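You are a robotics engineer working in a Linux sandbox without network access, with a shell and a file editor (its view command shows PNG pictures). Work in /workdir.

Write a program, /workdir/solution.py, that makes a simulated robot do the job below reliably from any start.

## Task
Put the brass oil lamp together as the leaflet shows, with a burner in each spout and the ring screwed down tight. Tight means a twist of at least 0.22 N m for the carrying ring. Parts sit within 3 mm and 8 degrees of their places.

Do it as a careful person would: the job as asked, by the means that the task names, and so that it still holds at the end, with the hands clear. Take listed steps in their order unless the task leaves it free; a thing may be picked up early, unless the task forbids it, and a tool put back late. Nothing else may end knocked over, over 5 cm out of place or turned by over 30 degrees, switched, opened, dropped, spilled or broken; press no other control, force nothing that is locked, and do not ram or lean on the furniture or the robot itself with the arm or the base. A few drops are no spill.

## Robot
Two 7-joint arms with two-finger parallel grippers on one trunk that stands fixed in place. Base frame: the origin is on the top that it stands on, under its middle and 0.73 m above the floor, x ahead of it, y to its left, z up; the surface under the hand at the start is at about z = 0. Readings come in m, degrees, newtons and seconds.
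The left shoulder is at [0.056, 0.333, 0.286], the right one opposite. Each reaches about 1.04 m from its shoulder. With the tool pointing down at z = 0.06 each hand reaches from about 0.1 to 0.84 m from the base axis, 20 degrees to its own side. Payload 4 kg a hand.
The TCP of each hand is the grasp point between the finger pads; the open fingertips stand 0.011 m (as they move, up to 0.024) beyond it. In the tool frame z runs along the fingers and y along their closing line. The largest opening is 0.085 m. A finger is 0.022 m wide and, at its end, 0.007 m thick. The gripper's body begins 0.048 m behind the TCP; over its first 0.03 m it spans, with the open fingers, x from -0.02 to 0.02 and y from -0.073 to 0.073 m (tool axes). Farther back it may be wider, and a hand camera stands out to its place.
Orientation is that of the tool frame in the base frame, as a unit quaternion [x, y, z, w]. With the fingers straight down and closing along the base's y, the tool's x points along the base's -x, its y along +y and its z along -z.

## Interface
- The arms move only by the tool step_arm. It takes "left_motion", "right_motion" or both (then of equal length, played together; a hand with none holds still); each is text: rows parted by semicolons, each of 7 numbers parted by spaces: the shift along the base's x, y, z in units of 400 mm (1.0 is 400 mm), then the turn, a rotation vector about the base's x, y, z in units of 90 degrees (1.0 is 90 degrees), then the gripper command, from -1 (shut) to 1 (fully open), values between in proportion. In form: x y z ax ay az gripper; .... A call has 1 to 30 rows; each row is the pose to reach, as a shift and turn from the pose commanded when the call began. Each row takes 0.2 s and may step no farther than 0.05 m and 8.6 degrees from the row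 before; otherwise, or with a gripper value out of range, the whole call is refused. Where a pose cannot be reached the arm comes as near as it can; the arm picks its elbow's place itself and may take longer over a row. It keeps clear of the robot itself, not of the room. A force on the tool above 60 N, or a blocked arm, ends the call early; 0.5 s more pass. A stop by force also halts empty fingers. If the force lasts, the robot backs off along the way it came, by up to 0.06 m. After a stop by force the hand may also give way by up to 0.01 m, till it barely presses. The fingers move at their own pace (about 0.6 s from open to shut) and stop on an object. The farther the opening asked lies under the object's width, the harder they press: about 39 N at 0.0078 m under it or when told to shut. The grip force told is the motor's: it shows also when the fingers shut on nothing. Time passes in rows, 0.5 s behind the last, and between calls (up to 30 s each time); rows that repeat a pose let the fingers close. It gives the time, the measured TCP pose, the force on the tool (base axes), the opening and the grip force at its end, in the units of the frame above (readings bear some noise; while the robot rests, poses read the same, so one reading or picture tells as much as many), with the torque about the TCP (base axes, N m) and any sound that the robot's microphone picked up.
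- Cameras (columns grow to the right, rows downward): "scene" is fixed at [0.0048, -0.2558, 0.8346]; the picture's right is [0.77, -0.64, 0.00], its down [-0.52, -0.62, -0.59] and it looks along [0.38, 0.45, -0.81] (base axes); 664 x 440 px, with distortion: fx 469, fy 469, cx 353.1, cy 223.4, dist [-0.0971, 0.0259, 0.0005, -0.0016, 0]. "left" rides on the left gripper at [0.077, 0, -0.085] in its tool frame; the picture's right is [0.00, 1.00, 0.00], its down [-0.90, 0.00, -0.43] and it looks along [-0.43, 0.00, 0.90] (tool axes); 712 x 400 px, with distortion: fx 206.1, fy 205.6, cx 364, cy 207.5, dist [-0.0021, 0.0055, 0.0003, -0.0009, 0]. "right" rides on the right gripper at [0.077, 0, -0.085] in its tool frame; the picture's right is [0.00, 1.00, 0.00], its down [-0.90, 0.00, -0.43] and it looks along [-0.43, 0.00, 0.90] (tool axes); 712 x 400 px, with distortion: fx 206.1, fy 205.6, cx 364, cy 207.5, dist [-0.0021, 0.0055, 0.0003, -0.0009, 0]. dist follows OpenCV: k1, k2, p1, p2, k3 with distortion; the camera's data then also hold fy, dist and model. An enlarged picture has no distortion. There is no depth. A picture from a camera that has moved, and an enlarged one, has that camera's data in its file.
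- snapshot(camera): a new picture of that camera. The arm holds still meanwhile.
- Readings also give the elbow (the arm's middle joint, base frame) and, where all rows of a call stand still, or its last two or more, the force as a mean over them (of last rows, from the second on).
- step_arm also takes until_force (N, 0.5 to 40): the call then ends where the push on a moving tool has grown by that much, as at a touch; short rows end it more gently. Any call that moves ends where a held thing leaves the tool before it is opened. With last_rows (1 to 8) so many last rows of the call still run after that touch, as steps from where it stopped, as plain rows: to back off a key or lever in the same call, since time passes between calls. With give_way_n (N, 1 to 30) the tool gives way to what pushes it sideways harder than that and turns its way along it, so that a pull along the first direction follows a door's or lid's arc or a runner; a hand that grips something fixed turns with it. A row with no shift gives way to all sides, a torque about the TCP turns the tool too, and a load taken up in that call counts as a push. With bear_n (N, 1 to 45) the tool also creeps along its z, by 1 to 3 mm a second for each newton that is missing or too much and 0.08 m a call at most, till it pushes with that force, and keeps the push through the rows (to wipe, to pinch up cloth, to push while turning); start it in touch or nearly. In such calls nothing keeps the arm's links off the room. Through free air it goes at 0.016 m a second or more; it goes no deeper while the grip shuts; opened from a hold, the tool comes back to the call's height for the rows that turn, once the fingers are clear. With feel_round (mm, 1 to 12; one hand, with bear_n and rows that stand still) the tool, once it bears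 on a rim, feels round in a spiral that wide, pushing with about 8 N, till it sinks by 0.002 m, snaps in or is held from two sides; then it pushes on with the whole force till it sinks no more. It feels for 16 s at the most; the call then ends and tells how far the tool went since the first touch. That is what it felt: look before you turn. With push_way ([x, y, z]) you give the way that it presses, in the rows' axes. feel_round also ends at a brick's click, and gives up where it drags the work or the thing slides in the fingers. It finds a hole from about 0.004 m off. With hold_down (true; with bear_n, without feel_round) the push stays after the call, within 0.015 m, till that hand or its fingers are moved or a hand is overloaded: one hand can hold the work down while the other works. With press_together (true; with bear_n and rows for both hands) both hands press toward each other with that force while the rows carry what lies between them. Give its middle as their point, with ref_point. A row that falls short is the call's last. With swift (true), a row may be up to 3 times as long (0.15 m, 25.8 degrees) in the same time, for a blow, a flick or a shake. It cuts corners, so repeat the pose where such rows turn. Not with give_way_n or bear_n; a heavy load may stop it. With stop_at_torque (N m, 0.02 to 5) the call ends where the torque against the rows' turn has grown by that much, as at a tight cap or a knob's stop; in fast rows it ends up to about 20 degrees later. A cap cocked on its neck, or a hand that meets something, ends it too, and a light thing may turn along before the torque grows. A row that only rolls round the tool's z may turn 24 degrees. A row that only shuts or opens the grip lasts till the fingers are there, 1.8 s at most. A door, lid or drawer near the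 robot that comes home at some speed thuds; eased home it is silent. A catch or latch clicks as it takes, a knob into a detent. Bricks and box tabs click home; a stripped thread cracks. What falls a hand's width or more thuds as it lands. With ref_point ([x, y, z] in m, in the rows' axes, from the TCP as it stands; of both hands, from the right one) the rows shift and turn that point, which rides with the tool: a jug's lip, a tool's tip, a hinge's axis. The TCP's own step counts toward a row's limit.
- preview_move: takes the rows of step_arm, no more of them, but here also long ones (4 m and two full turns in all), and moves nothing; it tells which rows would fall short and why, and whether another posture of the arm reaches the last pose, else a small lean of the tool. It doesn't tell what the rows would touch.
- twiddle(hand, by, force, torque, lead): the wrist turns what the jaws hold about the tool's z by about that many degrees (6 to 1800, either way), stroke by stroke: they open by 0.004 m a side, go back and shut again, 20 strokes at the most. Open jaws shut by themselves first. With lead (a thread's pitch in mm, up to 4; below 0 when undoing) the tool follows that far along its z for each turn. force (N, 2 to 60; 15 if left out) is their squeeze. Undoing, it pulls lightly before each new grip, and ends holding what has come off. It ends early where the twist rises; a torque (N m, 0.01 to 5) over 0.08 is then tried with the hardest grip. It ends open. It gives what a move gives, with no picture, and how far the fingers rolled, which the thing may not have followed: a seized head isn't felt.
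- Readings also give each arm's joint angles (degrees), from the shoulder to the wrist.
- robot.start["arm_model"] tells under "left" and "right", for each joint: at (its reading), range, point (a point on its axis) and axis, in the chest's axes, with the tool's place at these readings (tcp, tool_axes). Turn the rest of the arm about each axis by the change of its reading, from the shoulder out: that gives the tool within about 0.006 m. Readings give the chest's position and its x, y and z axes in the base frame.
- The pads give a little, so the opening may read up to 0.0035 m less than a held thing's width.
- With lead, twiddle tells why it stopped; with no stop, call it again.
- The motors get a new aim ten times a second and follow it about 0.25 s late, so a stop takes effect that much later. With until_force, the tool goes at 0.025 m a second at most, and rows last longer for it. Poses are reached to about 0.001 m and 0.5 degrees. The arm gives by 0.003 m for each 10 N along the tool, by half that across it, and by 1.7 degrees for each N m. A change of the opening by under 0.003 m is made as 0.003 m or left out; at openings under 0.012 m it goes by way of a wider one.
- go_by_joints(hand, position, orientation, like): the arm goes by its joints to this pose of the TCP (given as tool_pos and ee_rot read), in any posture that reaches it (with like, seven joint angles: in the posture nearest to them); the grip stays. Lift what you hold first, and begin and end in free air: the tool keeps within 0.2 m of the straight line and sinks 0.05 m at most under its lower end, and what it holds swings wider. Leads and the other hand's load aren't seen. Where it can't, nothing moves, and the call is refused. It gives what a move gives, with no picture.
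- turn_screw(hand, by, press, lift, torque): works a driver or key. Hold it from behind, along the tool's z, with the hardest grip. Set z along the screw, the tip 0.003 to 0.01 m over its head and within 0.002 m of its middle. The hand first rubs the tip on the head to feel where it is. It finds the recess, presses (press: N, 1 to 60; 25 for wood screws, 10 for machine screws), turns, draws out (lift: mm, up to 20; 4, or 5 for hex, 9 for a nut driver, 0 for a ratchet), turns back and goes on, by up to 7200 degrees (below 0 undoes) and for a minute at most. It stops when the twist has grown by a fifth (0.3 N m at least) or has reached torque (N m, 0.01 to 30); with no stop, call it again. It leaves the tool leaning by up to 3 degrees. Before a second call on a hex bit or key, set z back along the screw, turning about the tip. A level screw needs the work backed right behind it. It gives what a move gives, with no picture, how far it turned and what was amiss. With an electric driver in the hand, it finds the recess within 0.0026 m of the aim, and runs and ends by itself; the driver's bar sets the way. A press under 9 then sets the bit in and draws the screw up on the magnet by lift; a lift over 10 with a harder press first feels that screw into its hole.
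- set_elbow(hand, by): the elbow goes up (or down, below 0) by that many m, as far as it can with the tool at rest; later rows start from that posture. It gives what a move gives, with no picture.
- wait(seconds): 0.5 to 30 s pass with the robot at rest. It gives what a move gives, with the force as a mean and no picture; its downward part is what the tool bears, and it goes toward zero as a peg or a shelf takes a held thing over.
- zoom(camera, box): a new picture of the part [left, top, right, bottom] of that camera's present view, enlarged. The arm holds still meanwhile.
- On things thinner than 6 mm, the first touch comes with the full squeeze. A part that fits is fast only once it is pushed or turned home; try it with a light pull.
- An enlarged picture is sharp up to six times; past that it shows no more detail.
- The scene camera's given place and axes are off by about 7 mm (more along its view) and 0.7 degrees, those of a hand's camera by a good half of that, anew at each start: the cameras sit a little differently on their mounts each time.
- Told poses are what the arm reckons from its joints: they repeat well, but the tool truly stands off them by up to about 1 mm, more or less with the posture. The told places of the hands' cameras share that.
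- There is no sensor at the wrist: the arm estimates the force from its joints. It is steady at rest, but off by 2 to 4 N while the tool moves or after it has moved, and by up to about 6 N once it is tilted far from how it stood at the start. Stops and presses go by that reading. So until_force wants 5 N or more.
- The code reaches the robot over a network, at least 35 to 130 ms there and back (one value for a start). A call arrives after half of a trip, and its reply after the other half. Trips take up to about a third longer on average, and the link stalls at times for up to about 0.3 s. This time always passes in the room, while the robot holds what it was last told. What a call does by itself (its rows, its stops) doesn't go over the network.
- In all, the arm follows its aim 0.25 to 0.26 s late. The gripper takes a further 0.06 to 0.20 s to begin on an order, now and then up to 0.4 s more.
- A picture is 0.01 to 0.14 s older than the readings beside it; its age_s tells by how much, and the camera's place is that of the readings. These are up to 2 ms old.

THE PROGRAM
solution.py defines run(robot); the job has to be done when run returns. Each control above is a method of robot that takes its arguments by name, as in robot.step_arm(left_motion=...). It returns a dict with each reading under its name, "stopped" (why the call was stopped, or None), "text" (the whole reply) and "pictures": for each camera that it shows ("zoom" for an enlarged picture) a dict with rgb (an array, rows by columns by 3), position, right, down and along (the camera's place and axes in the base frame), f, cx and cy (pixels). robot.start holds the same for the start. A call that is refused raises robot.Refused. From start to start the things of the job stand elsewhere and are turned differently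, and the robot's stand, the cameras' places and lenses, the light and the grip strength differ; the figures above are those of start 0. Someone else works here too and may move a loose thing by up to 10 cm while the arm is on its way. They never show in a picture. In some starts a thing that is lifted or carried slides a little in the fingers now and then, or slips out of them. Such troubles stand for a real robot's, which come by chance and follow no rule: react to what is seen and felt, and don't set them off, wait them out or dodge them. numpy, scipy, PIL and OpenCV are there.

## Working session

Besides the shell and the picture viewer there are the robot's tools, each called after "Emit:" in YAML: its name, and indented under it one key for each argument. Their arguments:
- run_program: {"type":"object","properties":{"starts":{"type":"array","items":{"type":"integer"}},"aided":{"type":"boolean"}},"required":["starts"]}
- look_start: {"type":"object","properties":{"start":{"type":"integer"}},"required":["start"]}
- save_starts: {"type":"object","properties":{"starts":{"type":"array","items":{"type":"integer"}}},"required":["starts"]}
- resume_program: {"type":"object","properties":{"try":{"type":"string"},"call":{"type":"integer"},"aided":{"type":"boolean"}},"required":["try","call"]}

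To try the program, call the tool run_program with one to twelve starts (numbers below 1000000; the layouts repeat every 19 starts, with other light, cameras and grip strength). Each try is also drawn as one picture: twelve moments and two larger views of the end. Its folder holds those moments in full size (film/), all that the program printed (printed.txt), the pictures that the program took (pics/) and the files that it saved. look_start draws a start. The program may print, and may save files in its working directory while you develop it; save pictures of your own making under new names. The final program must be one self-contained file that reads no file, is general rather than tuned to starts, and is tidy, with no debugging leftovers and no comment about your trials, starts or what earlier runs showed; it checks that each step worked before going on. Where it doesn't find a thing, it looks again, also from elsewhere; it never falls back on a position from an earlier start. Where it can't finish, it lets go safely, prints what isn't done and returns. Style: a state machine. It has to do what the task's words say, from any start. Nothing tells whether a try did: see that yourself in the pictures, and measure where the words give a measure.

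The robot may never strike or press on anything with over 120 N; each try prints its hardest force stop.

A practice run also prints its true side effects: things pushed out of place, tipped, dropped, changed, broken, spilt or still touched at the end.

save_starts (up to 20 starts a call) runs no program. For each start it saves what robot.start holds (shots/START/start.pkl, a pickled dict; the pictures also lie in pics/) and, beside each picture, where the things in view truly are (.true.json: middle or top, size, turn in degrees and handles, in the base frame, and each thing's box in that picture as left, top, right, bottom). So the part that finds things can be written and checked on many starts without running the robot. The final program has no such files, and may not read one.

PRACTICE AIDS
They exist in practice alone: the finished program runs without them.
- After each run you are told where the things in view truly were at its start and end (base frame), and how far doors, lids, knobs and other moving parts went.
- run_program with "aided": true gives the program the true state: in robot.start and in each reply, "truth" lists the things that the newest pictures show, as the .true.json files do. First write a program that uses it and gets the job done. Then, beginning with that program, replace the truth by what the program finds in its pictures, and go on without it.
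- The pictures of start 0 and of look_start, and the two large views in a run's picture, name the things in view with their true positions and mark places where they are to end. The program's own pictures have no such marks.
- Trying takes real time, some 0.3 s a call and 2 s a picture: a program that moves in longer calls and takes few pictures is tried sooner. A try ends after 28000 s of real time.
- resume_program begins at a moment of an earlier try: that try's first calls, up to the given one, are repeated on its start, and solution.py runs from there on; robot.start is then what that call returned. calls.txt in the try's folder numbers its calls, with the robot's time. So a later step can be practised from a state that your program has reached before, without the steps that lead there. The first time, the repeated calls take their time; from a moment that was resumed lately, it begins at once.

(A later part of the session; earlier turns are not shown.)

```bash
cd /workdir && W=150 ./lg 033_start10 'refit|found|travel|  grip|touch|on lamp|== (PLAN|PICK|CHOOSE|RELEASE|SCREW)|at grip|shut|seat cost|doubt|inspect' | sed -n '/plan shade/,$p' | cut -c1-130 | head -150
```

```text
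 682.7 896 392 plan shade holder True right 0.4 [405.27 -82.79 185.67] 0
 702.0 916 404 slip? 0.78 0.79 shown 0.3
 702.0 916 404 in hand shade holder 0.78 [-0.72 -0.59 -0.98] mm [ 0.08 -0.12 0.26] deg 0.0248
 702.0 916 404 == AIM
 718.1 936 411 lamp [-1.92 0.06 1.32] 0.0 deg
 718.1 937 412 in hand shade holder 0.85 [-0.12 0.13 -0.18] mm [0.05 0.07 0.11] deg 0.0248
 718.1 937 412 == INSERT
 722.7 943 414 lower 24.0 -> 24.2 [-0.05 -0.48] [ 0.8 -0.2 -1.1] [ 0.08 0.32 -0.05]
 727.2 954 417 lower 14.0 -> 20.8 [ 0.24 -0.11] [ 1. -1.6 0.5] [ 0.08 0.32 -0.03]
 731.9 965 420 lower 14.0 -> 21.0 [ 0.24 -0.11] [ 1. -0.9 0. ] [-0.11 0.31 -0.02]
 737.9 979 424 lower 14.0 -> 21.0 [ 0.4 -0.15] [ 0.5 -1.7 -0.1] [-0.11 0.15 0.02]
 744.0 993 428 lower 14.0 -> 21.1 [ 0.15 -0.08] [ 0. -0.8 1.3] [ 0.05 0.28 -0.02]
 750.1 1006 432 lower 14.0 -> 20.7 [0.21 0.08] [-1. -2.7 1. ] [-0.03 0.37 -0.03]
 756.2 1019 436 lower 14.0 -> 20.7 [-0.29 -0.32] [ 1.3 -1.9 0.6] [0.12 0.38 0. ]
 762.1 1029 440 lower 14.0 -> 20.1 [ 0.62 -0.43] [ 1.7 0.3 -1. ] [0. 0.51 0.06]
 768.5 1043 444 lower 14.0 -> 20.8 [0.1 0.21] [ 2.6 -2.4 1. ] [0.01 0.39 0.04]
 774.3 1054 448 lower 14.0 -> 20.8 [-0.68 -0.6 ] [1.6 0.2 1. ] [0.04 0.42 0.08]
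 780.2 1067 452 lower 14.0 -> 20.9 [ 0.87 -0.01] [-1.5 -2.6 0.8] [0.16 0.29 0.1 ]
 786.2 1082 456 lower 14.0 -> 21.0 [0.27 0.21] [ 1.2 -2.8 0.7] [0.06 0.04 0.1 ]
 792.1 1094 460 lower 14.0 -> 20.8 [ 0.41 -1.15] [ 1. -1.4 1.3] [0.39 0.33 0.17]
 798.1 1107 464 lower 14.0 -> 20.9 [0.36 0.36] [-0.4 -2.9 1.1] [0.12 0.01 0.18]
 804.2 1119 468 lower 14.0 -> 20.5 [-0.31 0.08] [ 1.6 -1.1 0. ] [0.2 0.21 0.07]
 808.7 1127 471 lower 14.0 -> 20.7 [ 1.11 -0.75] [-0.4 -0.7 0.9] [0.24 0.12 0.09]
 814.7 1139 475 lower 14.0 -> 20.7 [0.09 0.08] [ 1.7 -3.6 -0.6] [0.2 0.04 0.06]
 820.6 1151 479 lower 14.0 -> 20.6 [-0.46 -1.03] [ 1.9 -1.3 0.1] [0.15 0.35 0.12]
 826.4 1164 483 lower 14.0 -> 21.1 [0.64 0.6 ] [-2.7 -3.5 -0.5] [0.04 0.16 0.08]
 832.4 1177 487 lower 14.0 -> 20.7 [-0.83 -0.01] [ 0. -1.1 1.2] [ 0.08 -0.03 0.11]
 838.2 1188 491 lower 14.0 -> 20.5 [ 0.84 -0.83] [-2.1 1.4 0.8] [0.05 0.3 0.03]
 844.1 1200 495 lower 14.0 -> 20.6 [0.52 0.7 ] [ 1.4 -3.5 1.3] [0.01 0.25 0.03]
 850.3 1213 499 lower 14.0 -> 20.7 [-0.22 -1.09] [3.8 0.7 0.2] [ 0.08 0.3 -0.01]
 856.2 1225 503 lower 14.0 -> 20.7 [ 1.04 -0.11] [-1.1 -0.6 0.9] [-0.24 0.54 0.05]
 861.7 1236 507 lower 14.0 -> 22.0 [-0.25 0.39] [ 1.9 -2.6 -2. ] [-0.03 0.32 -0.02]
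 868.9 1250 511 TROUBLE the shade holder stuck above its seat
 868.9 1250 511 == RECOVER
 870.9 1252 512 == SURVEY
 913.0 1314 541 lamp [ 1.65 1.27 -1.18] 0.0 deg
 913.0 1325 541 == AIM
 943.9 1361 550 lamp [-0.78 0.29 0.63] 0.0 deg
 943.9 1362 551 in hand shade holder 0.85 [-0.1 -0.1 -0.48] mm [-0.05 -0.09 0.16] deg 0.0248
 943.9 1362 551 == INSERT
 948.4 1366 553 lower 24.0 -> 36.0 [-0.33 -0.17] [ 0.8 -0.6 1.3] [-0.03 0.41 0.26]
 952.7 1372 556 lower 24.0 -> 35.9 [-0.35 -0.12] [ 0.4 -0.7 0.1] [0.07 0.28 0.12]
 955.6 1376 558 lower 24.0 -> 35.6 [-0.23 -0.07] [-0.7 0.1 -0.9] [-0.1 0.07 0.07]
 960.4 1383 561 lower 24.0 -> 23.9 [-0.43 -1.01] [ 0.6 -0.3 -1.3] [-0.03 0.19 0.12]
 966.1 1394 565 lower 14.0 -> 21.5 [-0.32 -0.25] [-1.9 -1.7 1.5] [-0.12 0.16 0.24]
 969.1 1400 567 lower 14.0 -> 21.5 [-0.32 -0.15] [-2.2 -2.1 1.4] [-0.13 0.2 0.22]
 972.1 1406 569 lower 14.0 -> 21.5 [-0.37 0.01] [-0.4 -0.6 0.6] [-0.13 0.2 0.23]
 978.4 1420 573 lower 14.0 -> 21.2 [-0.17 -0.79] [-1.7 0.2 0.1] [-0.15 0.12 0.09]
 984.4 1433 577 lower 14.0 -> 21.2 [-0.47 0.22] [-2.1 -1.8 0. ] [-0.15 0.29 0.09]
 990.6 1443 581 lower 14.0 -> 14.0 [-1.34 -0.81] [ 2. 0.2 -0.5] [-0.04 0.35 0.11]
 991.8 1445 582 lower 4.0 -> 3.1 [-1.29 -0.86] [ 1.3 0.2 -0.5] [-0.01 0.35 0.04]
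 993.8 1449 583 lower -5.0 -> 0.3 [-1.14 -0.76] [1.1 0.9 1. ] [-0.13 0.37 -0.03]
 998.0 1453 586 seated shade holder 0.90 [-0.45 -0.85 -0.17] 0.2 deg
1007.4 1476 594 plan ring False right 6.9 [ 368.8 -480. 9.98] 82
1033.6 1498 604 in hand ring 0.99 [ 0.1 -0.69 0.06] mm [-0.1 0.25 0.2 ] deg 0.0627
1033.6 1498 604 == AIM
1038.9 1507 606 in hand ring 0.93 [0.88 0.57 0.88] mm [ 0.11 -1.55 -0.08] deg 0.0627
1038.9 1507 606 == INSERT
1042.3 1511 608 lower -5.0 -> 3.4 [0.02 0.27] [2.4 1. 0.9] [-0.05 0.39 0.07]
1051.6 1522 614 plan ring False right 2.8 [ 380. -520. 0.] 0
1069.6 1538 624 in hand ring 0.81 [ 0.08 -0.5 -0.04] mm [0.01 0.12 0.01] deg 0.0439
1069.6 1538 624 == AIM
1075.6 1546 626 in hand ring 0.97 [0.39 0.06 0.09] mm [ 0.02 -0.26 -0.05] deg 0.0439
1075.6 1546 626 == INSERT
1082.0 1552 630 lower -5.0 -> 2.5 [-0.19 -0.02] [1.9 1.6 4.3] [-0.06 -0.07 0.49]
1096.7 1568 638 plan ring True right 0.2 [404.23 -81.17 210.44] 0
1112.8 1584 648 in hand ring 0.96 [-0.03 -0.47 0.04] mm [-0.13 -0.33 -0.08] deg 0.0079
1112.8 1584 648 == AIM
1132.9 1615 656 lamp [-0.3 -1.66 0.06] 0.0 deg
1132.9 1617 657 slip? 0.78 0.92 shown 2.8
1132.9 1617 657 in hand ring 0.78 [0.44 0.07 0.3 ] mm [-0.02 0.92 0.04] deg 0.0079
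1132.9 1617 657 == INSERT
1139.7 1631 660 lower -2.0 -> 11.7 [0.02 0.77] [1. 0.4 0.5] [0.08 0.25 0.11]
1144.4 1645 663 lower -2.0 -> 11.8 [ 0.41 -0.33] [1. 0.6 0.8] [ 0.06 0.37 -0.05]
1150.7 1662 667 lower -2.0 -> 11.7 [-0.13 0.44] [1.7 0.2 0.8] [-0.16 0.29 0.04]
1156.8 1680 671 lower -2.0 -> 11.7 [ 0.36 -0.05] [ 2.7 -0.3 1.5] [0.16 0.65 0.04]
1161.7 1694 674 lower -2.0 -> 11.9 [0.34 0.22] [ 0.4 -0.6 1.4] [-0.01 0.34 0.04]
1167.9 1712 678 lower -2.0 -> 11.6 [-0.4 0.16] [ 1.5 -0.1 1. ] [-0.01 0.37 0.06]
1171.4 1721 680 lower -2.0 -> 11.8 [0.2 0.61] [ 1.7 -0.6 1.6] [0.05 0.47 0.07]
1177.6 1735 684 lower -2.0 -> 11.6 [0.04 1.21] [ 1.7 -1.1 0.7] [0.14 0.43 0.05]
1184.0 1752 688 lower -2.0 -> 12.1 [-0.34 -0.58] [1.6 1.1 0.1] [0.05 0.26 0.08]
1189.2 1767 691 lower -2.0 -> 11.7 [0.86 0.51] [ 0. 1.1 -0.2] [-0.12 0.18 0.09]
1195.5 1785 695 lower -2.0 -> 11.6 [-0.68 0.32] [ 0.6 -0.2 -0.7] [0.08 0.07 0.07]
1201.9 1803 699 lower -2.0 -> 11.8 [ 0.37 -0.26] [0.4 2.1 1.2] [0.17 0.48 0.11]
1208.2 1819 703 lower -2.0 -> 11.5 [0.28 0.72] [ 1.9 -1.8 -0.5] [ 0.08 0.17 -0.06]
1214.6 1838 707 lower -2.0 -> 12.0 [-0.82 -0.1 ] [ 4.4 1.7 -1.3] [-0.02 0.14 -0.02]
1220.9 1858 711 lower -2.0 -> 11.9 [1.01 0.03] [ 0.7 -0.5 -0.2] [ 0.07 0.4 -0.04]
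1227.2 1875 715 lower -2.0 -> 11.5 [0.24 1.21] [ 4. -2.4 0.6] [-0.08 0.37 -0.08]
1233.5 1894 719 lower -2.0 -> 12.1 [-0.61 -0.53] [2.2 2.8 0.7] [ 0.28 0.27 -0.01]
1239.8 1912 723 lower -2.0 -> 12.0 [1.24 0.91] [ 1.2 -0.3 1.4] [ 0.01 0.48 -0.03]
1246.3 1931 727 lower -2.0 -> 11.9 [-0.46 0.21] [ 5.9 -0.6 -0.9] [0.17 0.08 0.07]
1251.9 1947 731 lower -2.0 -> 11.8 [ 0.86 -0.5 ] [-1.2 1.2 0.9] [0.35 0.2 0.09]
1258.2 1964 735 lower -2.0 -> 11.9 [0.73 1.44] [ 0.6 -3. 1.4] [0.34 0.19 0.2 ]
1264.6 1983 739 lower -2.0 -> 12.0 [-1.11 -0.21] [3.3 0.9 0. ] [0.2 0.08 0.06]
1270.8 2002 743 lower -2.0 -> 12.0 [1.54 0.2 ] [-2.4 -0.5 1. ] [-0.09 0.23 0.08]
1277.2 2022 747 lower -2.0 -> 11.6 [-0.17 0.95] [ 4.1 -2.1 0. ] [0.05 0.02 0.12]
1283.7 2039 751 TROUBLE the ring stuck above its seat
1283.7 2039 751 == RECOVER
1285.3 2041 752 == SURVEY
1329.6 2113 781 lamp [ 1.22 1.45 -0.72] 0.0 deg
1329.6 2120 781 == AIM
1364.1 2163 791 lamp [-1.26 -1.18 0.39] 0.0 deg
1364.1 2164 792 slip? 0.72 0.94 shown 5.8
1364.1 2164 792 in hand ring 0.94 [ 3.06 -0.17 4.9 ] mm [-0.16 -3.22 -0.07] deg 0.0079
1364.1 2164 792 == INSERT
1372.4 2175 796 lower -2.0 -> 8.3 [0.36 0.21] [ 0.4 -0.3 1.8] [0.08 0.28 0.18]
1376.0 2184 798 lower -2.0 -> 8.3 [0.24 0.06] [ 1.6 -0.6 0. ] [0.14 0.44 0.15]
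1379.4 2192 800 lower -2.0 -> 8.4 [0.54 0.16] [ 2.2 0.1 -0.9] [0.04 0.47 0.08]
1385.1 2206 804 lower -2.0 -> 8.6 [ 0.53 -0.64] [1.7 1.1 1.3] [0.04 0.35 0.13]
1390.1 2220 807 lower -2.0 -> 8.6 [1.05 0.39] [1. 0.9 1.5] [-0.15 0.2 0.12]
1396.6 2237 811 lower -2.0 -> 8.5 [ 0.31 -0.54] [ 2.9 -1.2 0.6] [ 0.27 -0.23 0.13]
1403.2 2256 815 lower -2.0 -> 8.4 [-0.05 -0.49] [ 0.2 -0.6 0.8] [0.14 0.07 0.07]
1409.4 2273 819 lower -2.0 -> 8.0 [-0.06 1.25] [ 1.8 -0.9 1.2] [0.05 0.27 0.12]
1415.8 2294 820 turned 200 total 200 z 289.1 wrist 68 [-4.8 -0.9 9.2] [-0.15 0.3 -0.13] 0.0079
1430.6 2326 825 turned 195 total 394 z 288.8 wrist 97 [-5.1 3.4 10.8] [0.07 0.56 0.13] 0.0079
1447.5 2365 830 turned 180 total 574 z 288.7 wrist 99 [-3.6 4.9 13.4] [0.08 0.56 0.08] 0.0079
1458.9 2385 835 stopped: stopped in row 7 (right hand): the torque grew by the amount asked; the commanded pose is now the measure
1458.9 2385 835 turned 38 total 613 z 288.2 wrist -17 [0.4 0.4 0.7] [ 0.07 0.29 -0.01] 0.0079
1458.9 2385 835 == TIGHTEN
1462.1 2393 837 turned 3 total 615 z 288.1 wrist -15 [-0.4 -4.1 19.1] [0.36 0.43 0.01] 0.0079
1463.1 2396 838 turned 3 total 618 z 288.1 wrist -13 [-3.7 -4.6 21.4] [0.06 0.38 0.01] 0.0079
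1464.1 2399 839 turned 3 total 621 z 288.2 wrist -10 [-4.2 -5.1 19.6] [0.07 0.37 0.02] 0.0079
1465.1 2402 840 turned 3 total 624 z 288.1 wrist -8 [-3.2 -4.5 19.9] [0.14 0.45 0. ] 0.0079
1466.1 2405 841 turned 3 total 627 z 288.1 wrist -6 [-2.1 -3.7 19.7] [0.15 0.46 0.03] 0.0079
1467.1 2408 842 turned 4 total 631 z 288.1 wrist -3 [-3.4 -3. 19.4] [ 0.08 0.36 -0.04] 0.0079
1468.1 2411 843 turned 3 total 633 z 288.0 wrist -1 [-3. -3.3 19.7] [ 0. 0.56 -0.16] 0.0079
1469.1 2414 844 turned 3 total 636 z 288.0 wrist 2 [-4.8 -3. 20.1] [ 0.14 0.51 -0.11] 0.0079
1470.1 2417 845 turned 3 total 639 z 288.0 wrist 5 [-4.6 -1.4 20.2] [-0.21 0.55 0. ] 0.0079
1475.1 2433 846 turned 126 total 765 z 288.5 wrist 109 [-0.5 5.6 12.4] [0.26 0.54 0.13] 0.0079
1491.0 2469 851 turned 165 total 930 z 289.6 wrist 99 [-2. 5.7 13.2] [ 0.37 0.45 -0.02] 0.0079
1501.7 2488 856 stopped: stopped in row 6 (right hand): the torque grew by the amount asked; the commanded pose is now the measure
1501.7 2488 856 turned 38 total 967 z 289.7 wrist -20 [ 2. 0.8 -0.7] [-0.3 0.42 0.15] 0.0079
1501.7 2488 856 == TIGHTEN
1505.0 2499 858 turned 3 total 970 z 289.6 wrist -18 [ 0.6 -3.6 20.9] [-0.26 0.35 0.15] 0.0079
1506.0 2502 859 turned 3 total 973 z 289.5 wrist -15 [-0.2 -3.5 21.5] [-0.41 0.39 0.18] 0.0079
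1507.1 2505 860 turned 3 total 976 z 289.5 wrist -13 [-1.8 -3.2 22.4] [-0.24 0.31 0.08] 0.0079
1508.1 2508 861 turned 3 total 979 z 289.5 wrist -11 [-0.9 -2.1 21.6] [-0.28 0.48 0.12] 0.0079
1509.1 2511 862 turned 3 total 982 z 289.4 wrist -8 [ 0.4 -0.9 18.7] [-0.24 0.66 0.07] 0.0079
1510.1 2515 863 turned 3 total 985 z 289.4 wrist -6 [-2. -3.1 19.4] [-0.2 0.62 0.09] 0.0079
1511.1 2518 864 turned 3 total 988 z 289.3 wrist -2 [-2.9 -2.6 20.2] [-0.17 0.48 0.06] 0.0079
1512.1 2521 865 turned 3 total 991 z 289.3 wrist -0 [-2.5 -4.3 19.3] [0.03 0.56 0.04] 0.0079
1513.1 2524 866 turned 3 total 994 z 289.2 wrist 2 [-3.4 -4.2 19.5] [0.12 0.45 0.07] 0.0079
1517.5 2539 867 turned 127 total 1122 z 289.1 wrist 108 [-1.8 6. 12.6] [ 0. 0.36 -0.12] 0.0079
1530.0 2562 872 stopped: stopped in row 10 (right hand): the torque grew by the amount asked; the commanded pose is now the measur
1530.0 2562 872 turned 55 total 1176 z 288.5 wrist 5 [ 1.6 -0.8 0.8] [0.18 0.29 0.06] 0.0079
1530.0 2562 872 == TIGHTEN
1533.2 2573 874 turned 3 total 1179 z 288.4 wrist 7 [ 0.3 -3.1 19.9] [0.01 0.47 0.13] 0.0079
1534.2 2576 875 turned 3 total 1182 z 288.3 wrist 9 [-0.6 -3.1 17.9] [0.16 0.27 0.11] 0.0079
1535.2 2580 876 turned 3 total 1185 z 288.3 wrist 12 [-0.9 -1.8 19.1] [-0.07 0.57 0.17] 0.0079
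1536.2 2583 877 turned 3 total 1188 z 288.3 wrist 14 [-1.2 -1.5 18.1] [-0.02 0.54 0.12] 0.0079
```

```bash
cd /workdir && ls && wc -l src/*.py
```

```text
build.sh
bundle.py
dev.py
ed.py
fake.py
ikfit.py
lg
lib.py
lib_old.py
mk.sh
mont.py
p1.py
p2.py
p3.py
p4.py
p5.py
p6.py
pics
rect.py
resume.txt
runs
shapefit.py
shots
solution.py
src
src_030
start0
t1.py
t10.py
t11.py
t12.py
t13.py
t14.py
t2.py
t3.py
t4.py
t5.py
t6.py
t7.py
t8.py
t9.py
tab.py
tplan.py
tr.py
tsearch.py
vw.py
    23 src/e1.py
    27 src/e2.py
    14 src/e3.py
    35 src/e4.py
    18 src/e5.py
    29 src/e6.py
    36 src/e7.py
    25 src/e8.py
    31 src/e9.py
   101 src/exp_base.py
   283 src/m1_geometry.py
    65 src/m2_models.py
   385 src/m3_vision.py
   543 src/m4_arms.py
   208 src/m5_grips.py
   268 src/m6_cell.py
   406 src/m7_job.py
    56 src/m9_dev.py
     4 src/main_dev.py
    21 src/x1.py
    20 src/x2.py
    35 src/x3.py
    28 src/x4.py
  2661 total
```

```bash
cd /workdir && cat src/m7_job.py
```

```text
# ---------------------------------------------------------------- the job

TOUCH = 7.0
HOVER = 0.025
PECKS = 24
MOST_TROUBLES = 6
EASY, HARD = 12, 28
RING_OPENING = 0.056
MOST_TURNS = 8
TWIST = 0.34


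class State(Enum):
    CLEAR, SURVEY, CHOOSE, PLAN, PICK, AIM, INSERT, RELEASE, TAKE_RING, SCREW, TIGHTEN, CHECK, RECOVER, SET_DOWN, GIVE_UP, DONE = range(16)


class Job:
    """The state machine.  Each state is the method of its name, which gives the next state or raises Trouble."""

    def __init__(self, robot):
        self.cell = Cell(robot)
        self.arm = self.part = self.move = None
        self.views = []
        self.onto_lamp = self.lamp_touched = self.tight = False
        self.troubles, self.tries, self.detours = [], 0, 0
        self.ring_axis, self.ring_turned, self.idle_twists = None, 0.0, []

    def run(self, state=State.CLEAR):
        while state is not State.DONE:
            TAG[0] = state.name; log("==", state.name); checkpoint(self, state)
            try:
                state = getattr(self, state.name.lower())()
            except (Trouble, self.cell.robot.Refused) as trouble:
                log("TROUBLE", trouble)
                self.troubles.append(f"{state.name.lower()}: {trouble}")
                state = State.RECOVER if len(self.troubles) < MOST_TROUBLES else State.GIVE_UP
                if STOP: return

    @property
    def holding(self):
        return self.arm is not None and self.arm.held is not None

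    @property
    def screwing(self):
        return self.onto_lamp and self.part.model is RING

    # ---- finding the next part and a way to move it

    def clear(self):
        self.cell.park_both()
        return State.SURVEY

    def survey(self):
        self.cell.survey(self.lamp_touched)
        return State.AIM if self.holding else State.CHOOSE

    def choose(self):
        """Takes the leaflet's next step; of the burners, the one that lies most awkwardly."""
        if not self.cell.unmounted():
            return State.CHECK if self.tight else State.TAKE_RING
        model = self.cell.unmounted()[0]
        parts = [body for body in self.cell.loose if body.model is model]
        if not parts:
            raise Trouble(f"no {model.name} is to be seen")
        self.part = max(parts, key=lambda body: tilt_of(body.pose) + 60 * len(self.troubles) * self.cell.rng.random())
        self.views = self.cell.inspect(self.part)
        return State.PLAN

    def plan_move(self, part, holds, seats, limit):
        cell = self.cell
        hand_costs = {hand: 0 if arm is cell.active else 1.5 for hand, arm in cell.arms.items()}
        return plan_move(part, holds, seats, cell.obstacles(self.part), hand_costs, limit, cell.rng)

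    def ways(self):
        """Holds and seats to try in turn: the lamp; a free spot, upright; lying handily for the next grip; lying anyhow."""
        cell, part = self.cell, self.part
        holds, tilt = HOLDS[part.model], tilt_of(part.pose)
        yield [SCREW_HOLD] if part.model is RING else holds, cell.seats(part.model)
        upright = cell.table_seats(part, 0)
        yield holds, upright
        lying = cell.table_seats(part, tilt if tilt < 135 else 90)
        for onward in upright[:2] if part.model is RING else cell.seats(part.model):
            backward = self.plan_move(Body(part.model, onward.pose), holds, lying, EASY)
            if backward:
                yield holds, [Seat(backward.seat.pose, folds=1)]
                break
        yield holds, lying

    def plan(self):
        """Takes the first way that is easy, or else the least hard.  Detours count for more the more there have been."""
        self.move, limit = None, HARD
        for k, (holds, seats) in enumerate(self.ways()):
            detour = 5 * (k + 2 * self.detours) if self.move else 0
            move = self.plan_move(self.part, holds, seats, limit - detour) if limit > detour else None
            if move:
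                self.move, self.onto_lamp, limit = move, k == 0, move.cost
            if limit < EASY:
                break
        if self.move is None:
            raise Trouble(f"no way to grip the {self.part.model.name}")
        log("plan", self.part.model.name, self.onto_lamp, self.move.hand, "%.1f" % self.move.cost, self.move.seat.pose[:3, 3] * 1e3, round(tilt_of(self.move.seat.pose)))
        return State.PICK

    # ---- moving it

    def pick(self):
        cell, part, hold = self.cell, self.part, self.move.hold
        arm = self.arm = cell.use(self.move.hand)
        arm.set_opening(hold.width * MM + 2 * PLAY)

        def behind(distance):
            return part.pose @ self.move.grip @ pose((0, 0, -distance))

        planned = Body(part.model, part.pose)
        arm.travel(behind(STAND_OFF), [behind(0), shifted(behind(0), UP * LIFT)])
        for nearer in (0.03, 0.012):
            self.views.append(arm.look(part.middle, part.model.radius + 0.008))
            cell.follow_part(part, self.views)
            if misfit(part, planned) > 3 * MM:
                return State.PLAN
            arm.move(behind(nearer))
        if arm.follow([*line(arm.tool, behind(0), 2.5 * MM), behind(0)], until_force=TOUCH):
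            if apart(arm.tool, behind(0))[0] > 2.5 * MM:
                raise Trouble(f"the fingers met something on their way to the {part.model.name}")
            arm.move(shifted(arm.tool, UP * 1.5 * MM))
        log("   at grip", fmt(inverse(behind(0)) @ arm.tool), arm.reading("contact_force"))
        arm.set_opening(0)
        log("   shut", arm.width, arm.reading("gripper_force"), arm.reading("contact_force"), fmt(inverse(behind(0)) @ arm.tool))
        if not -5 * MM < arm.width - hold.width * MM < 4 * MM:
            raise Trouble(f"the fingers did not get round the {part.model.name}")
        cell.loose.remove(part)
        arm.held, arm.held_width, self.tries = Body(part.model, inverse(self.move.grip)), arm.width, 0
        start = arm.tool
        arm.follow([shifted(start, UP * LIFT * share) for share in (0.06, 0.15, 0.3, 0.5, 0.75, 0.9, 1, 1, 1)])
        return State.AIM if self.see_load() else State.SET_DOWN

    def see_load(self):
        """Measures how the part sits between the fingers; tells whether it could be made out."""
        arm, load = self.arm, self.arm.load
        view = arm.look(load.middle, load.model.radius + 0.008, 0.01 * MM)
        view.blockers.pop()
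        pinch = pose(carry(load.pose, self.move.pinch), arm.tool[:3, :3])
        seen, agrees = fit_load(view, load, pinch, self.cell.rng)
        log("   in hand", load.model.name, "%.2f" % agrees, fmt(inverse(pinch) @ seen.pose @ inverse(load.pose) @ pinch), arm.width)
        if agrees > LOST:
            arm.held.pose = inverse(arm.tool) @ seen.pose
        return agrees > LOST

    def tool_above_seat(self, height):
        return shifted(self.move.seat.pose @ inverse(self.arm.held.pose), UP * height)

    def height(self):
        """How high the held part is above its seat."""
        return self.arm.load.pose[2, 3] - self.move.seat.pose[2, 3]

    def sighting_poses(self, hover, feature):
        """Poses beside the hover pose from which the camera sees the feature past the load, in the order to visit."""
        arm, spot = self.arm, feature.mean(0)
        offsets = np.array([(x, y, z) for x in np.linspace(-0.1, 0.1, 9) for y in np.linspace(-0.1, 0.1, 9) for z in (0, 0.03)])
        stands = np.array([shifted(hover, offset) for offset in offsets])
        ways = unit((stands @ LENS)[:, :3, 3] - spot)
        costs = (10 * np.array([1 - arm.share_seen(stand, feature) for stand in stands]) + 20 * np.linalg.norm(offsets, axis=1)
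                 + np.minimum(strain_along(arm.hand, stands[:, None]).min(1), 30) - 2 * np.linalg.norm(ways[:, :2], axis=1))
        balls, obstacles, chosen = arm.balls(), arm.obstacles(), [hover]
        least = min(clearance(hover[None], balls, obstacles)[0] - 2 * MM, 0.012)
        for _ in range(2):
            costs += 6 * ramp(ways @ unit((chosen[0] @ LENS)[:3, 3] - spot), 0.75, 1)
            chosen.insert(0, next(stand for stand in stands[np.argsort(costs)] if all(
                clearance(line(other, stand, 0.01), balls, obstacles).min() > least for other in chosen)))
        return chosen

    def open_seats(self):
        """Where the held part may go: its places on the lamp, or the planned spot if that is still free."""
        cell, model, spot = self.cell, self.part.model, self.move.seat
        if self.onto_lamp:
            return cell.seats(model) if model is cell.unmounted()[0] else []
        return [spot] if min(body.distance(carry(spot.pose, model.sparse)).min() for body in cell.things()) > 0.01 else []

    def carry_to(self, seats, height):
        """Carries the part to that height above the entry of the best seat that it can get to; tells whether it did."""
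        arm = self.cell.use(self.arm.hand)
        for seat, cost in ranked_seats(arm, seats, self.cell.obstacles(), -130 if self.screwing else None):
            log("   seat cost %.1f" % cost, seat.pose[:3, 3] * 1e3)
            if cost < HARD + 5:
                self.move.seat = seat
                with suppress(NoRoute):
                    arm.travel(self.tool_above_seat(seat.entry + height), [self.tool_above_seat(0)])
                    return True
        return False

    def aim(self):
        """Carries the part above its seat, and measures the lamp and the part from there."""
        self.tries += 1
        if self.tries > 3 or not self.carry_to(self.open_seats(), HOVER):
            return State.SET_DOWN
        cell, arm, seat = self.cell, self.arm, self.move.seat
        hover = self.tool_above_seat(seat.entry + HOVER)
        if self.onto_lamp:
            target, views = cell.mounted[0] if self.part.model is BURNER else cell.foot, []
            mouth = seat.pose[:3, 3] + UP * seat.entry
            feature = carry(target.pose, target.model.sparse)
            feature = feature[np.linalg.norm(feature - mouth, axis=1) < 0.018]
            for stand in self.sighting_poses(hover, mouth + (feature - mouth) * 1.5 + UP * 2 * MM):
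                arm.move(stand)
                views.append(arm.look(mouth - UP * 0.02, 0.06))
            seat.pose = cell.follow_lamp(target, views, mouth) @ seat.pose
        if not self.see_load():
            return State.SET_DOWN
        length, angle = apart(hover, self.tool_above_seat(seat.entry + HOVER))
        return State.INSERT if length < 8 * MM and angle < 6 else State.AIM

    def lower(self, height, step):
        """Goes straight down until the part is that high above its seat or touches."""
        if self.height() > height + MM:
            self.arm.slide(shifted(self.arm.tool, UP * (height - self.height())), step, until_force=TOUCH)
            log("   lower", "%.1f -> %.1f" % (height * 1e3, self.height() * 1e3), (self.arm.load.pose - self.move.seat.pose)[:2, 3] * 1e3, self.arm.reading("contact_force"), self.arm.reading("ft_torque"))

    def feed(self, height, step, enough):
        """Lowers the part until it is below enough.  Where it catches, it is lifted a little and tried a little aside."""
        arm, start = self.arm, self.arm.tool
        for k in range(PECKS):
            self.lower(height, step)
            if self.height() < enough:
                return
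            aside = carry(turn("z", 137.5 * k), (0.35 * MM * np.sqrt(k), 0, (arm.tool - start)[2, 3] + 2 * MM))
            arm.home_in(shifted(start, aside))
        arm.move(self.tool_above_seat(self.move.seat.entry + HOVER), 5 * MM)
        raise Trouble(f"the {self.part.model.name} stuck above its seat")

    def insert(self):
        """Lowers the part to its seat: over the rod's tip, over the rod's shoulder, and down."""
        arm, entry = self.arm, self.move.seat.entry
        self.lamp_touched |= self.onto_lamp
        arm.home_in(self.tool_above_seat(entry + 4 * MM))
        if self.screwing:
            return self.start_thread()
        if self.onto_lamp and self.part.model is not BURNER:
            shoulder = entry - THREAD_LENGTH
            self.feed(shoulder + 3 * MM, 2 * MM, shoulder + 6 * MM)
            arm.home_in(self.tool_above_seat(shoulder + 2 * MM))
            self.feed(shoulder - 7 * MM, 1.5 * MM, shoulder - 4 * MM)
            self.feed(4 * MM, 4 * MM, 6.5 * MM)
        self.feed(-5 * MM, 1.5 * MM, 3 * MM if self.onto_lamp else 0.01)
        return State.RELEASE

    def let_go(self):
        arm = self.arm
        self.part.pose, arm.held = arm.load.pose, None
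        arm.set_opening(arm.width + 2 * RELEASE)
        arm.back_out(0.06)

    def release(self):
        cell, arm, part = self.cell, self.arm, self.part
        self.let_go()
        part.pose = self.move.seat.pose
        self.detours = 0 if self.onto_lamp else self.detours + 1
        if not self.onto_lamp:
            cell.loose.append(part)
            return State.CHOOSE
        cell.mounted.append(part)
        view = arm.look(part.middle, max(part.model.radius + 0.008, 0.05))
        if part.model is BURNER:
            cell.follow_lamp(cell.mounted[0], [view], cell.mounted[0].middle, SWIVEL)
        seen, agrees = fit_pose([view], part, 3 * MM, SEAT_SLACK, cell.things(part))
        log("   seated", part.model.name, "%.2f" % agrees, (seen.pose - part.pose)[:3, 3] * 1e3, "%.1f deg" % apart(seen.pose, part.pose)[1])
        if agrees < 0.5 or apart(seen.pose, part.pose)[0] > 2.5 * MM:
            raise Trouble(f"the {part.model.name} does not sit right")
        part.pose = part.pose @ turn("z", yaw_of(inverse(part.pose) @ seen.pose) * bool(part.model.folds))
        return State.CHOOSE

    # ---- the ring

    def start_thread(self):
        """Sets the ring on the rod's thread.  From then on it counts as part of the lamp."""
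        self.feed(-2 * MM, MM, 8 * MM)
        self.part.pose, self.arm.held = self.arm.load.pose, None
        self.cell.mounted.append(self.part)
        return self.begin_screwing()

    def take_ring(self):
        """Grips the ring again where it sits on the rod."""
        (ring,) = self.cell.on_lamp(RING)
        arm = self.arm = self.cell.use_for(ring)
        arm.set_opening(RING_OPENING)
        grips = ring.pose @ SCREW_HOLD.grips(np.zeros(2), np.arange(2), np.full(2, 12 * MM), np.zeros(2))
        grip = grips[strain_along(arm.hand, grips[:, None]).min(1).argmin()]
        arm.travel(shifted(grip, UP * 0.05))
        view = arm.look(ring.middle, 0.05)
        grip = self.cell.follow_lamp(ring, [view], ring.middle, SEAT_SLACK) @ grip
        if arm.slide(grip, 3 * MM, until_force=TOUCH):
            raise Trouble("the fingers did not get round the ring")
        self.grip_ring()
        return self.begin_screwing()

    def begin_screwing(self):
        self.ring_axis, self.ring_turned, self.idle_twists = self.arm.tool[:2, 3], 0.0, []
        return State.SCREW

    def grip_ring(self):
        self.arm.set_opening(0)
        if abs(self.arm.width - SCREW_HOLD.width * MM) > 3 * MM:
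            raise Trouble("the fingers did not get round the ring")

    def regrip_ring(self):
        """Takes the ring anew, half a turn farther back."""
        arm, start = self.arm, self.arm.tool
        arm.set_opening(RING_OPENING)
        arm.follow([arm.tool @ turn("z", -angle) for angle in np.linspace(20, 180, 9)])
        arm.move(pose((*self.ring_axis, start[2, 3])) @ pointing(yaw_of(start)))
        self.grip_ring()

    def turn_ring(self, by, step, **guards):
        """Turns the ring clockwise while pressing on it, which keeps the foot from turning along."""
        arm, start, (ring,) = self.arm, self.arm.tool, self.cell.on_lamp(RING)
        angles = np.linspace(0, by, int(by / step) + 2)[1:]
        stopped = arm.follow([*pose(start[:3, 3]) @ turns("z", -angles) @ pose(axes=start[:3, :3])], **guards)
        turned = (yaw_of(start) - yaw_of(arm.tool) + 30) % 360 - 30
        self.ring_turned += turned
        ring.pose = shifted(ring.pose, UP * (arm.tool - start)[2, 3]) @ turn("z", -turned)
        log("   turned %.0f  total %.0f z %.1f wrist %.0f" % (turned, self.ring_turned, arm.tool[2, 3] * 1e3, arm.wrist), arm.reading("contact_force"), arm.reading("ft_torque"), arm.width)
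        return stopped

    def screw(self):
        """One stroke."""
        arm = self.arm
        if self.ring_turned > MOST_TURNS * 360:
            raise Trouble("the ring does not draw down")
        if arm.wrist > 30:
            self.regrip_ring()
        if self.turn_ring(np.clip(130 - arm.wrist, 30, 200), 7, bear_n=12, stop_at_torque=0.3):
            return State.TIGHTEN
        self.idle_twists.append(arm.reading("ft_torque")[2])
        return State.SCREW

    def tighten(self):
        """Goes on in small steps and reads the twist at rest after each."""
        arm, twists = self.arm, [0.0]
        if arm.wrist > 100:
            self.regrip_ring()
        idle = np.clip(np.median(self.idle_twists or [0]), -0.1, 0.15)
        arm.follow([arm.tool] * 8, bear_n=20)
        while len(twists) < 10 or (max(twists[-2:]) > 0.12 and len(twists) < 25):
            if self.turn_ring(3, 2):
                raise Trouble("the ring cannot be turned any farther")
            twists.append(arm.reading("ft_torque")[2] - idle)
            if min(twists[-2:]) > TWIST:
                arm.set_opening(RING_OPENING)
                arm.back_out(0.07)
                self.tight = True
                return State.CHECK
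        return State.SCREW

    def check(self):
        cell = self.cell
        cell.read_lamp(cell.active)
        if self.faults():
            raise Trouble("; ".join(self.faults()))
        cell.park_both()
        return State.DONE

    def faults(self):
        """What is not done, as far as is known."""
        cell = self.cell
        faults = [f"a {model.name} is not on the lamp" for model in cell.unmounted()]
        faults += ["the shade holder is not in line with the spouts" for shade in cell.on_lamp(SHADE) if not cell.in_line(shade, 7)]
        faults += ["the ring is not screwed down tight" for ring in cell.on_lamp(RING)
                   if not self.tight or cell.height_over_seat(ring) > 2.5 * MM]
        return faults

    # ---- when something went wrong

    def draw_back(self):
        """Takes the hand at work away from the table."""
        arm = self.cell.active
        if arm.held is None and arm.tool[2, 3] < 0.3:
            if arm.opening == 0:
                arm.set_opening(arm.width + 2 * RELEASE)
            arm.back_out(0.05)
        arm.rise()

    def put_down(self):
        """Lays the held part on the table again."""
        self.onto_lamp = False
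        self.carry_to([seat for tilt in (tilt_of(self.part.pose), 0) for seat in self.cell.table_seats(self.part, tilt)], 0.04)
        self.arm.slide(shifted(self.arm.tool, -UP * (self.arm.load.lowest + 0.03)), 2 * MM, until_force=TOUCH)
        self.let_go()

    def recover(self):
        if self.cell.active is None:
            return State.CLEAR
        self.draw_back()
        return State.SURVEY

    def set_down(self):
        self.put_down()
        raise Trouble(f"the {self.part.model.name} had to be put down")

    def give_up(self):
        steps = [self.draw_back] * bool(self.cell.active) + [self.put_down] * self.holding + [self.cell.park_both]
        for step in steps:
            with suppress(Trouble, self.cell.robot.Refused):
                step()
        print("Not done: " + "; ".join(self.faults() or ["the last check"]) + f". Last trouble, in {self.troubles[-1]}.")
        return State.DONE
```

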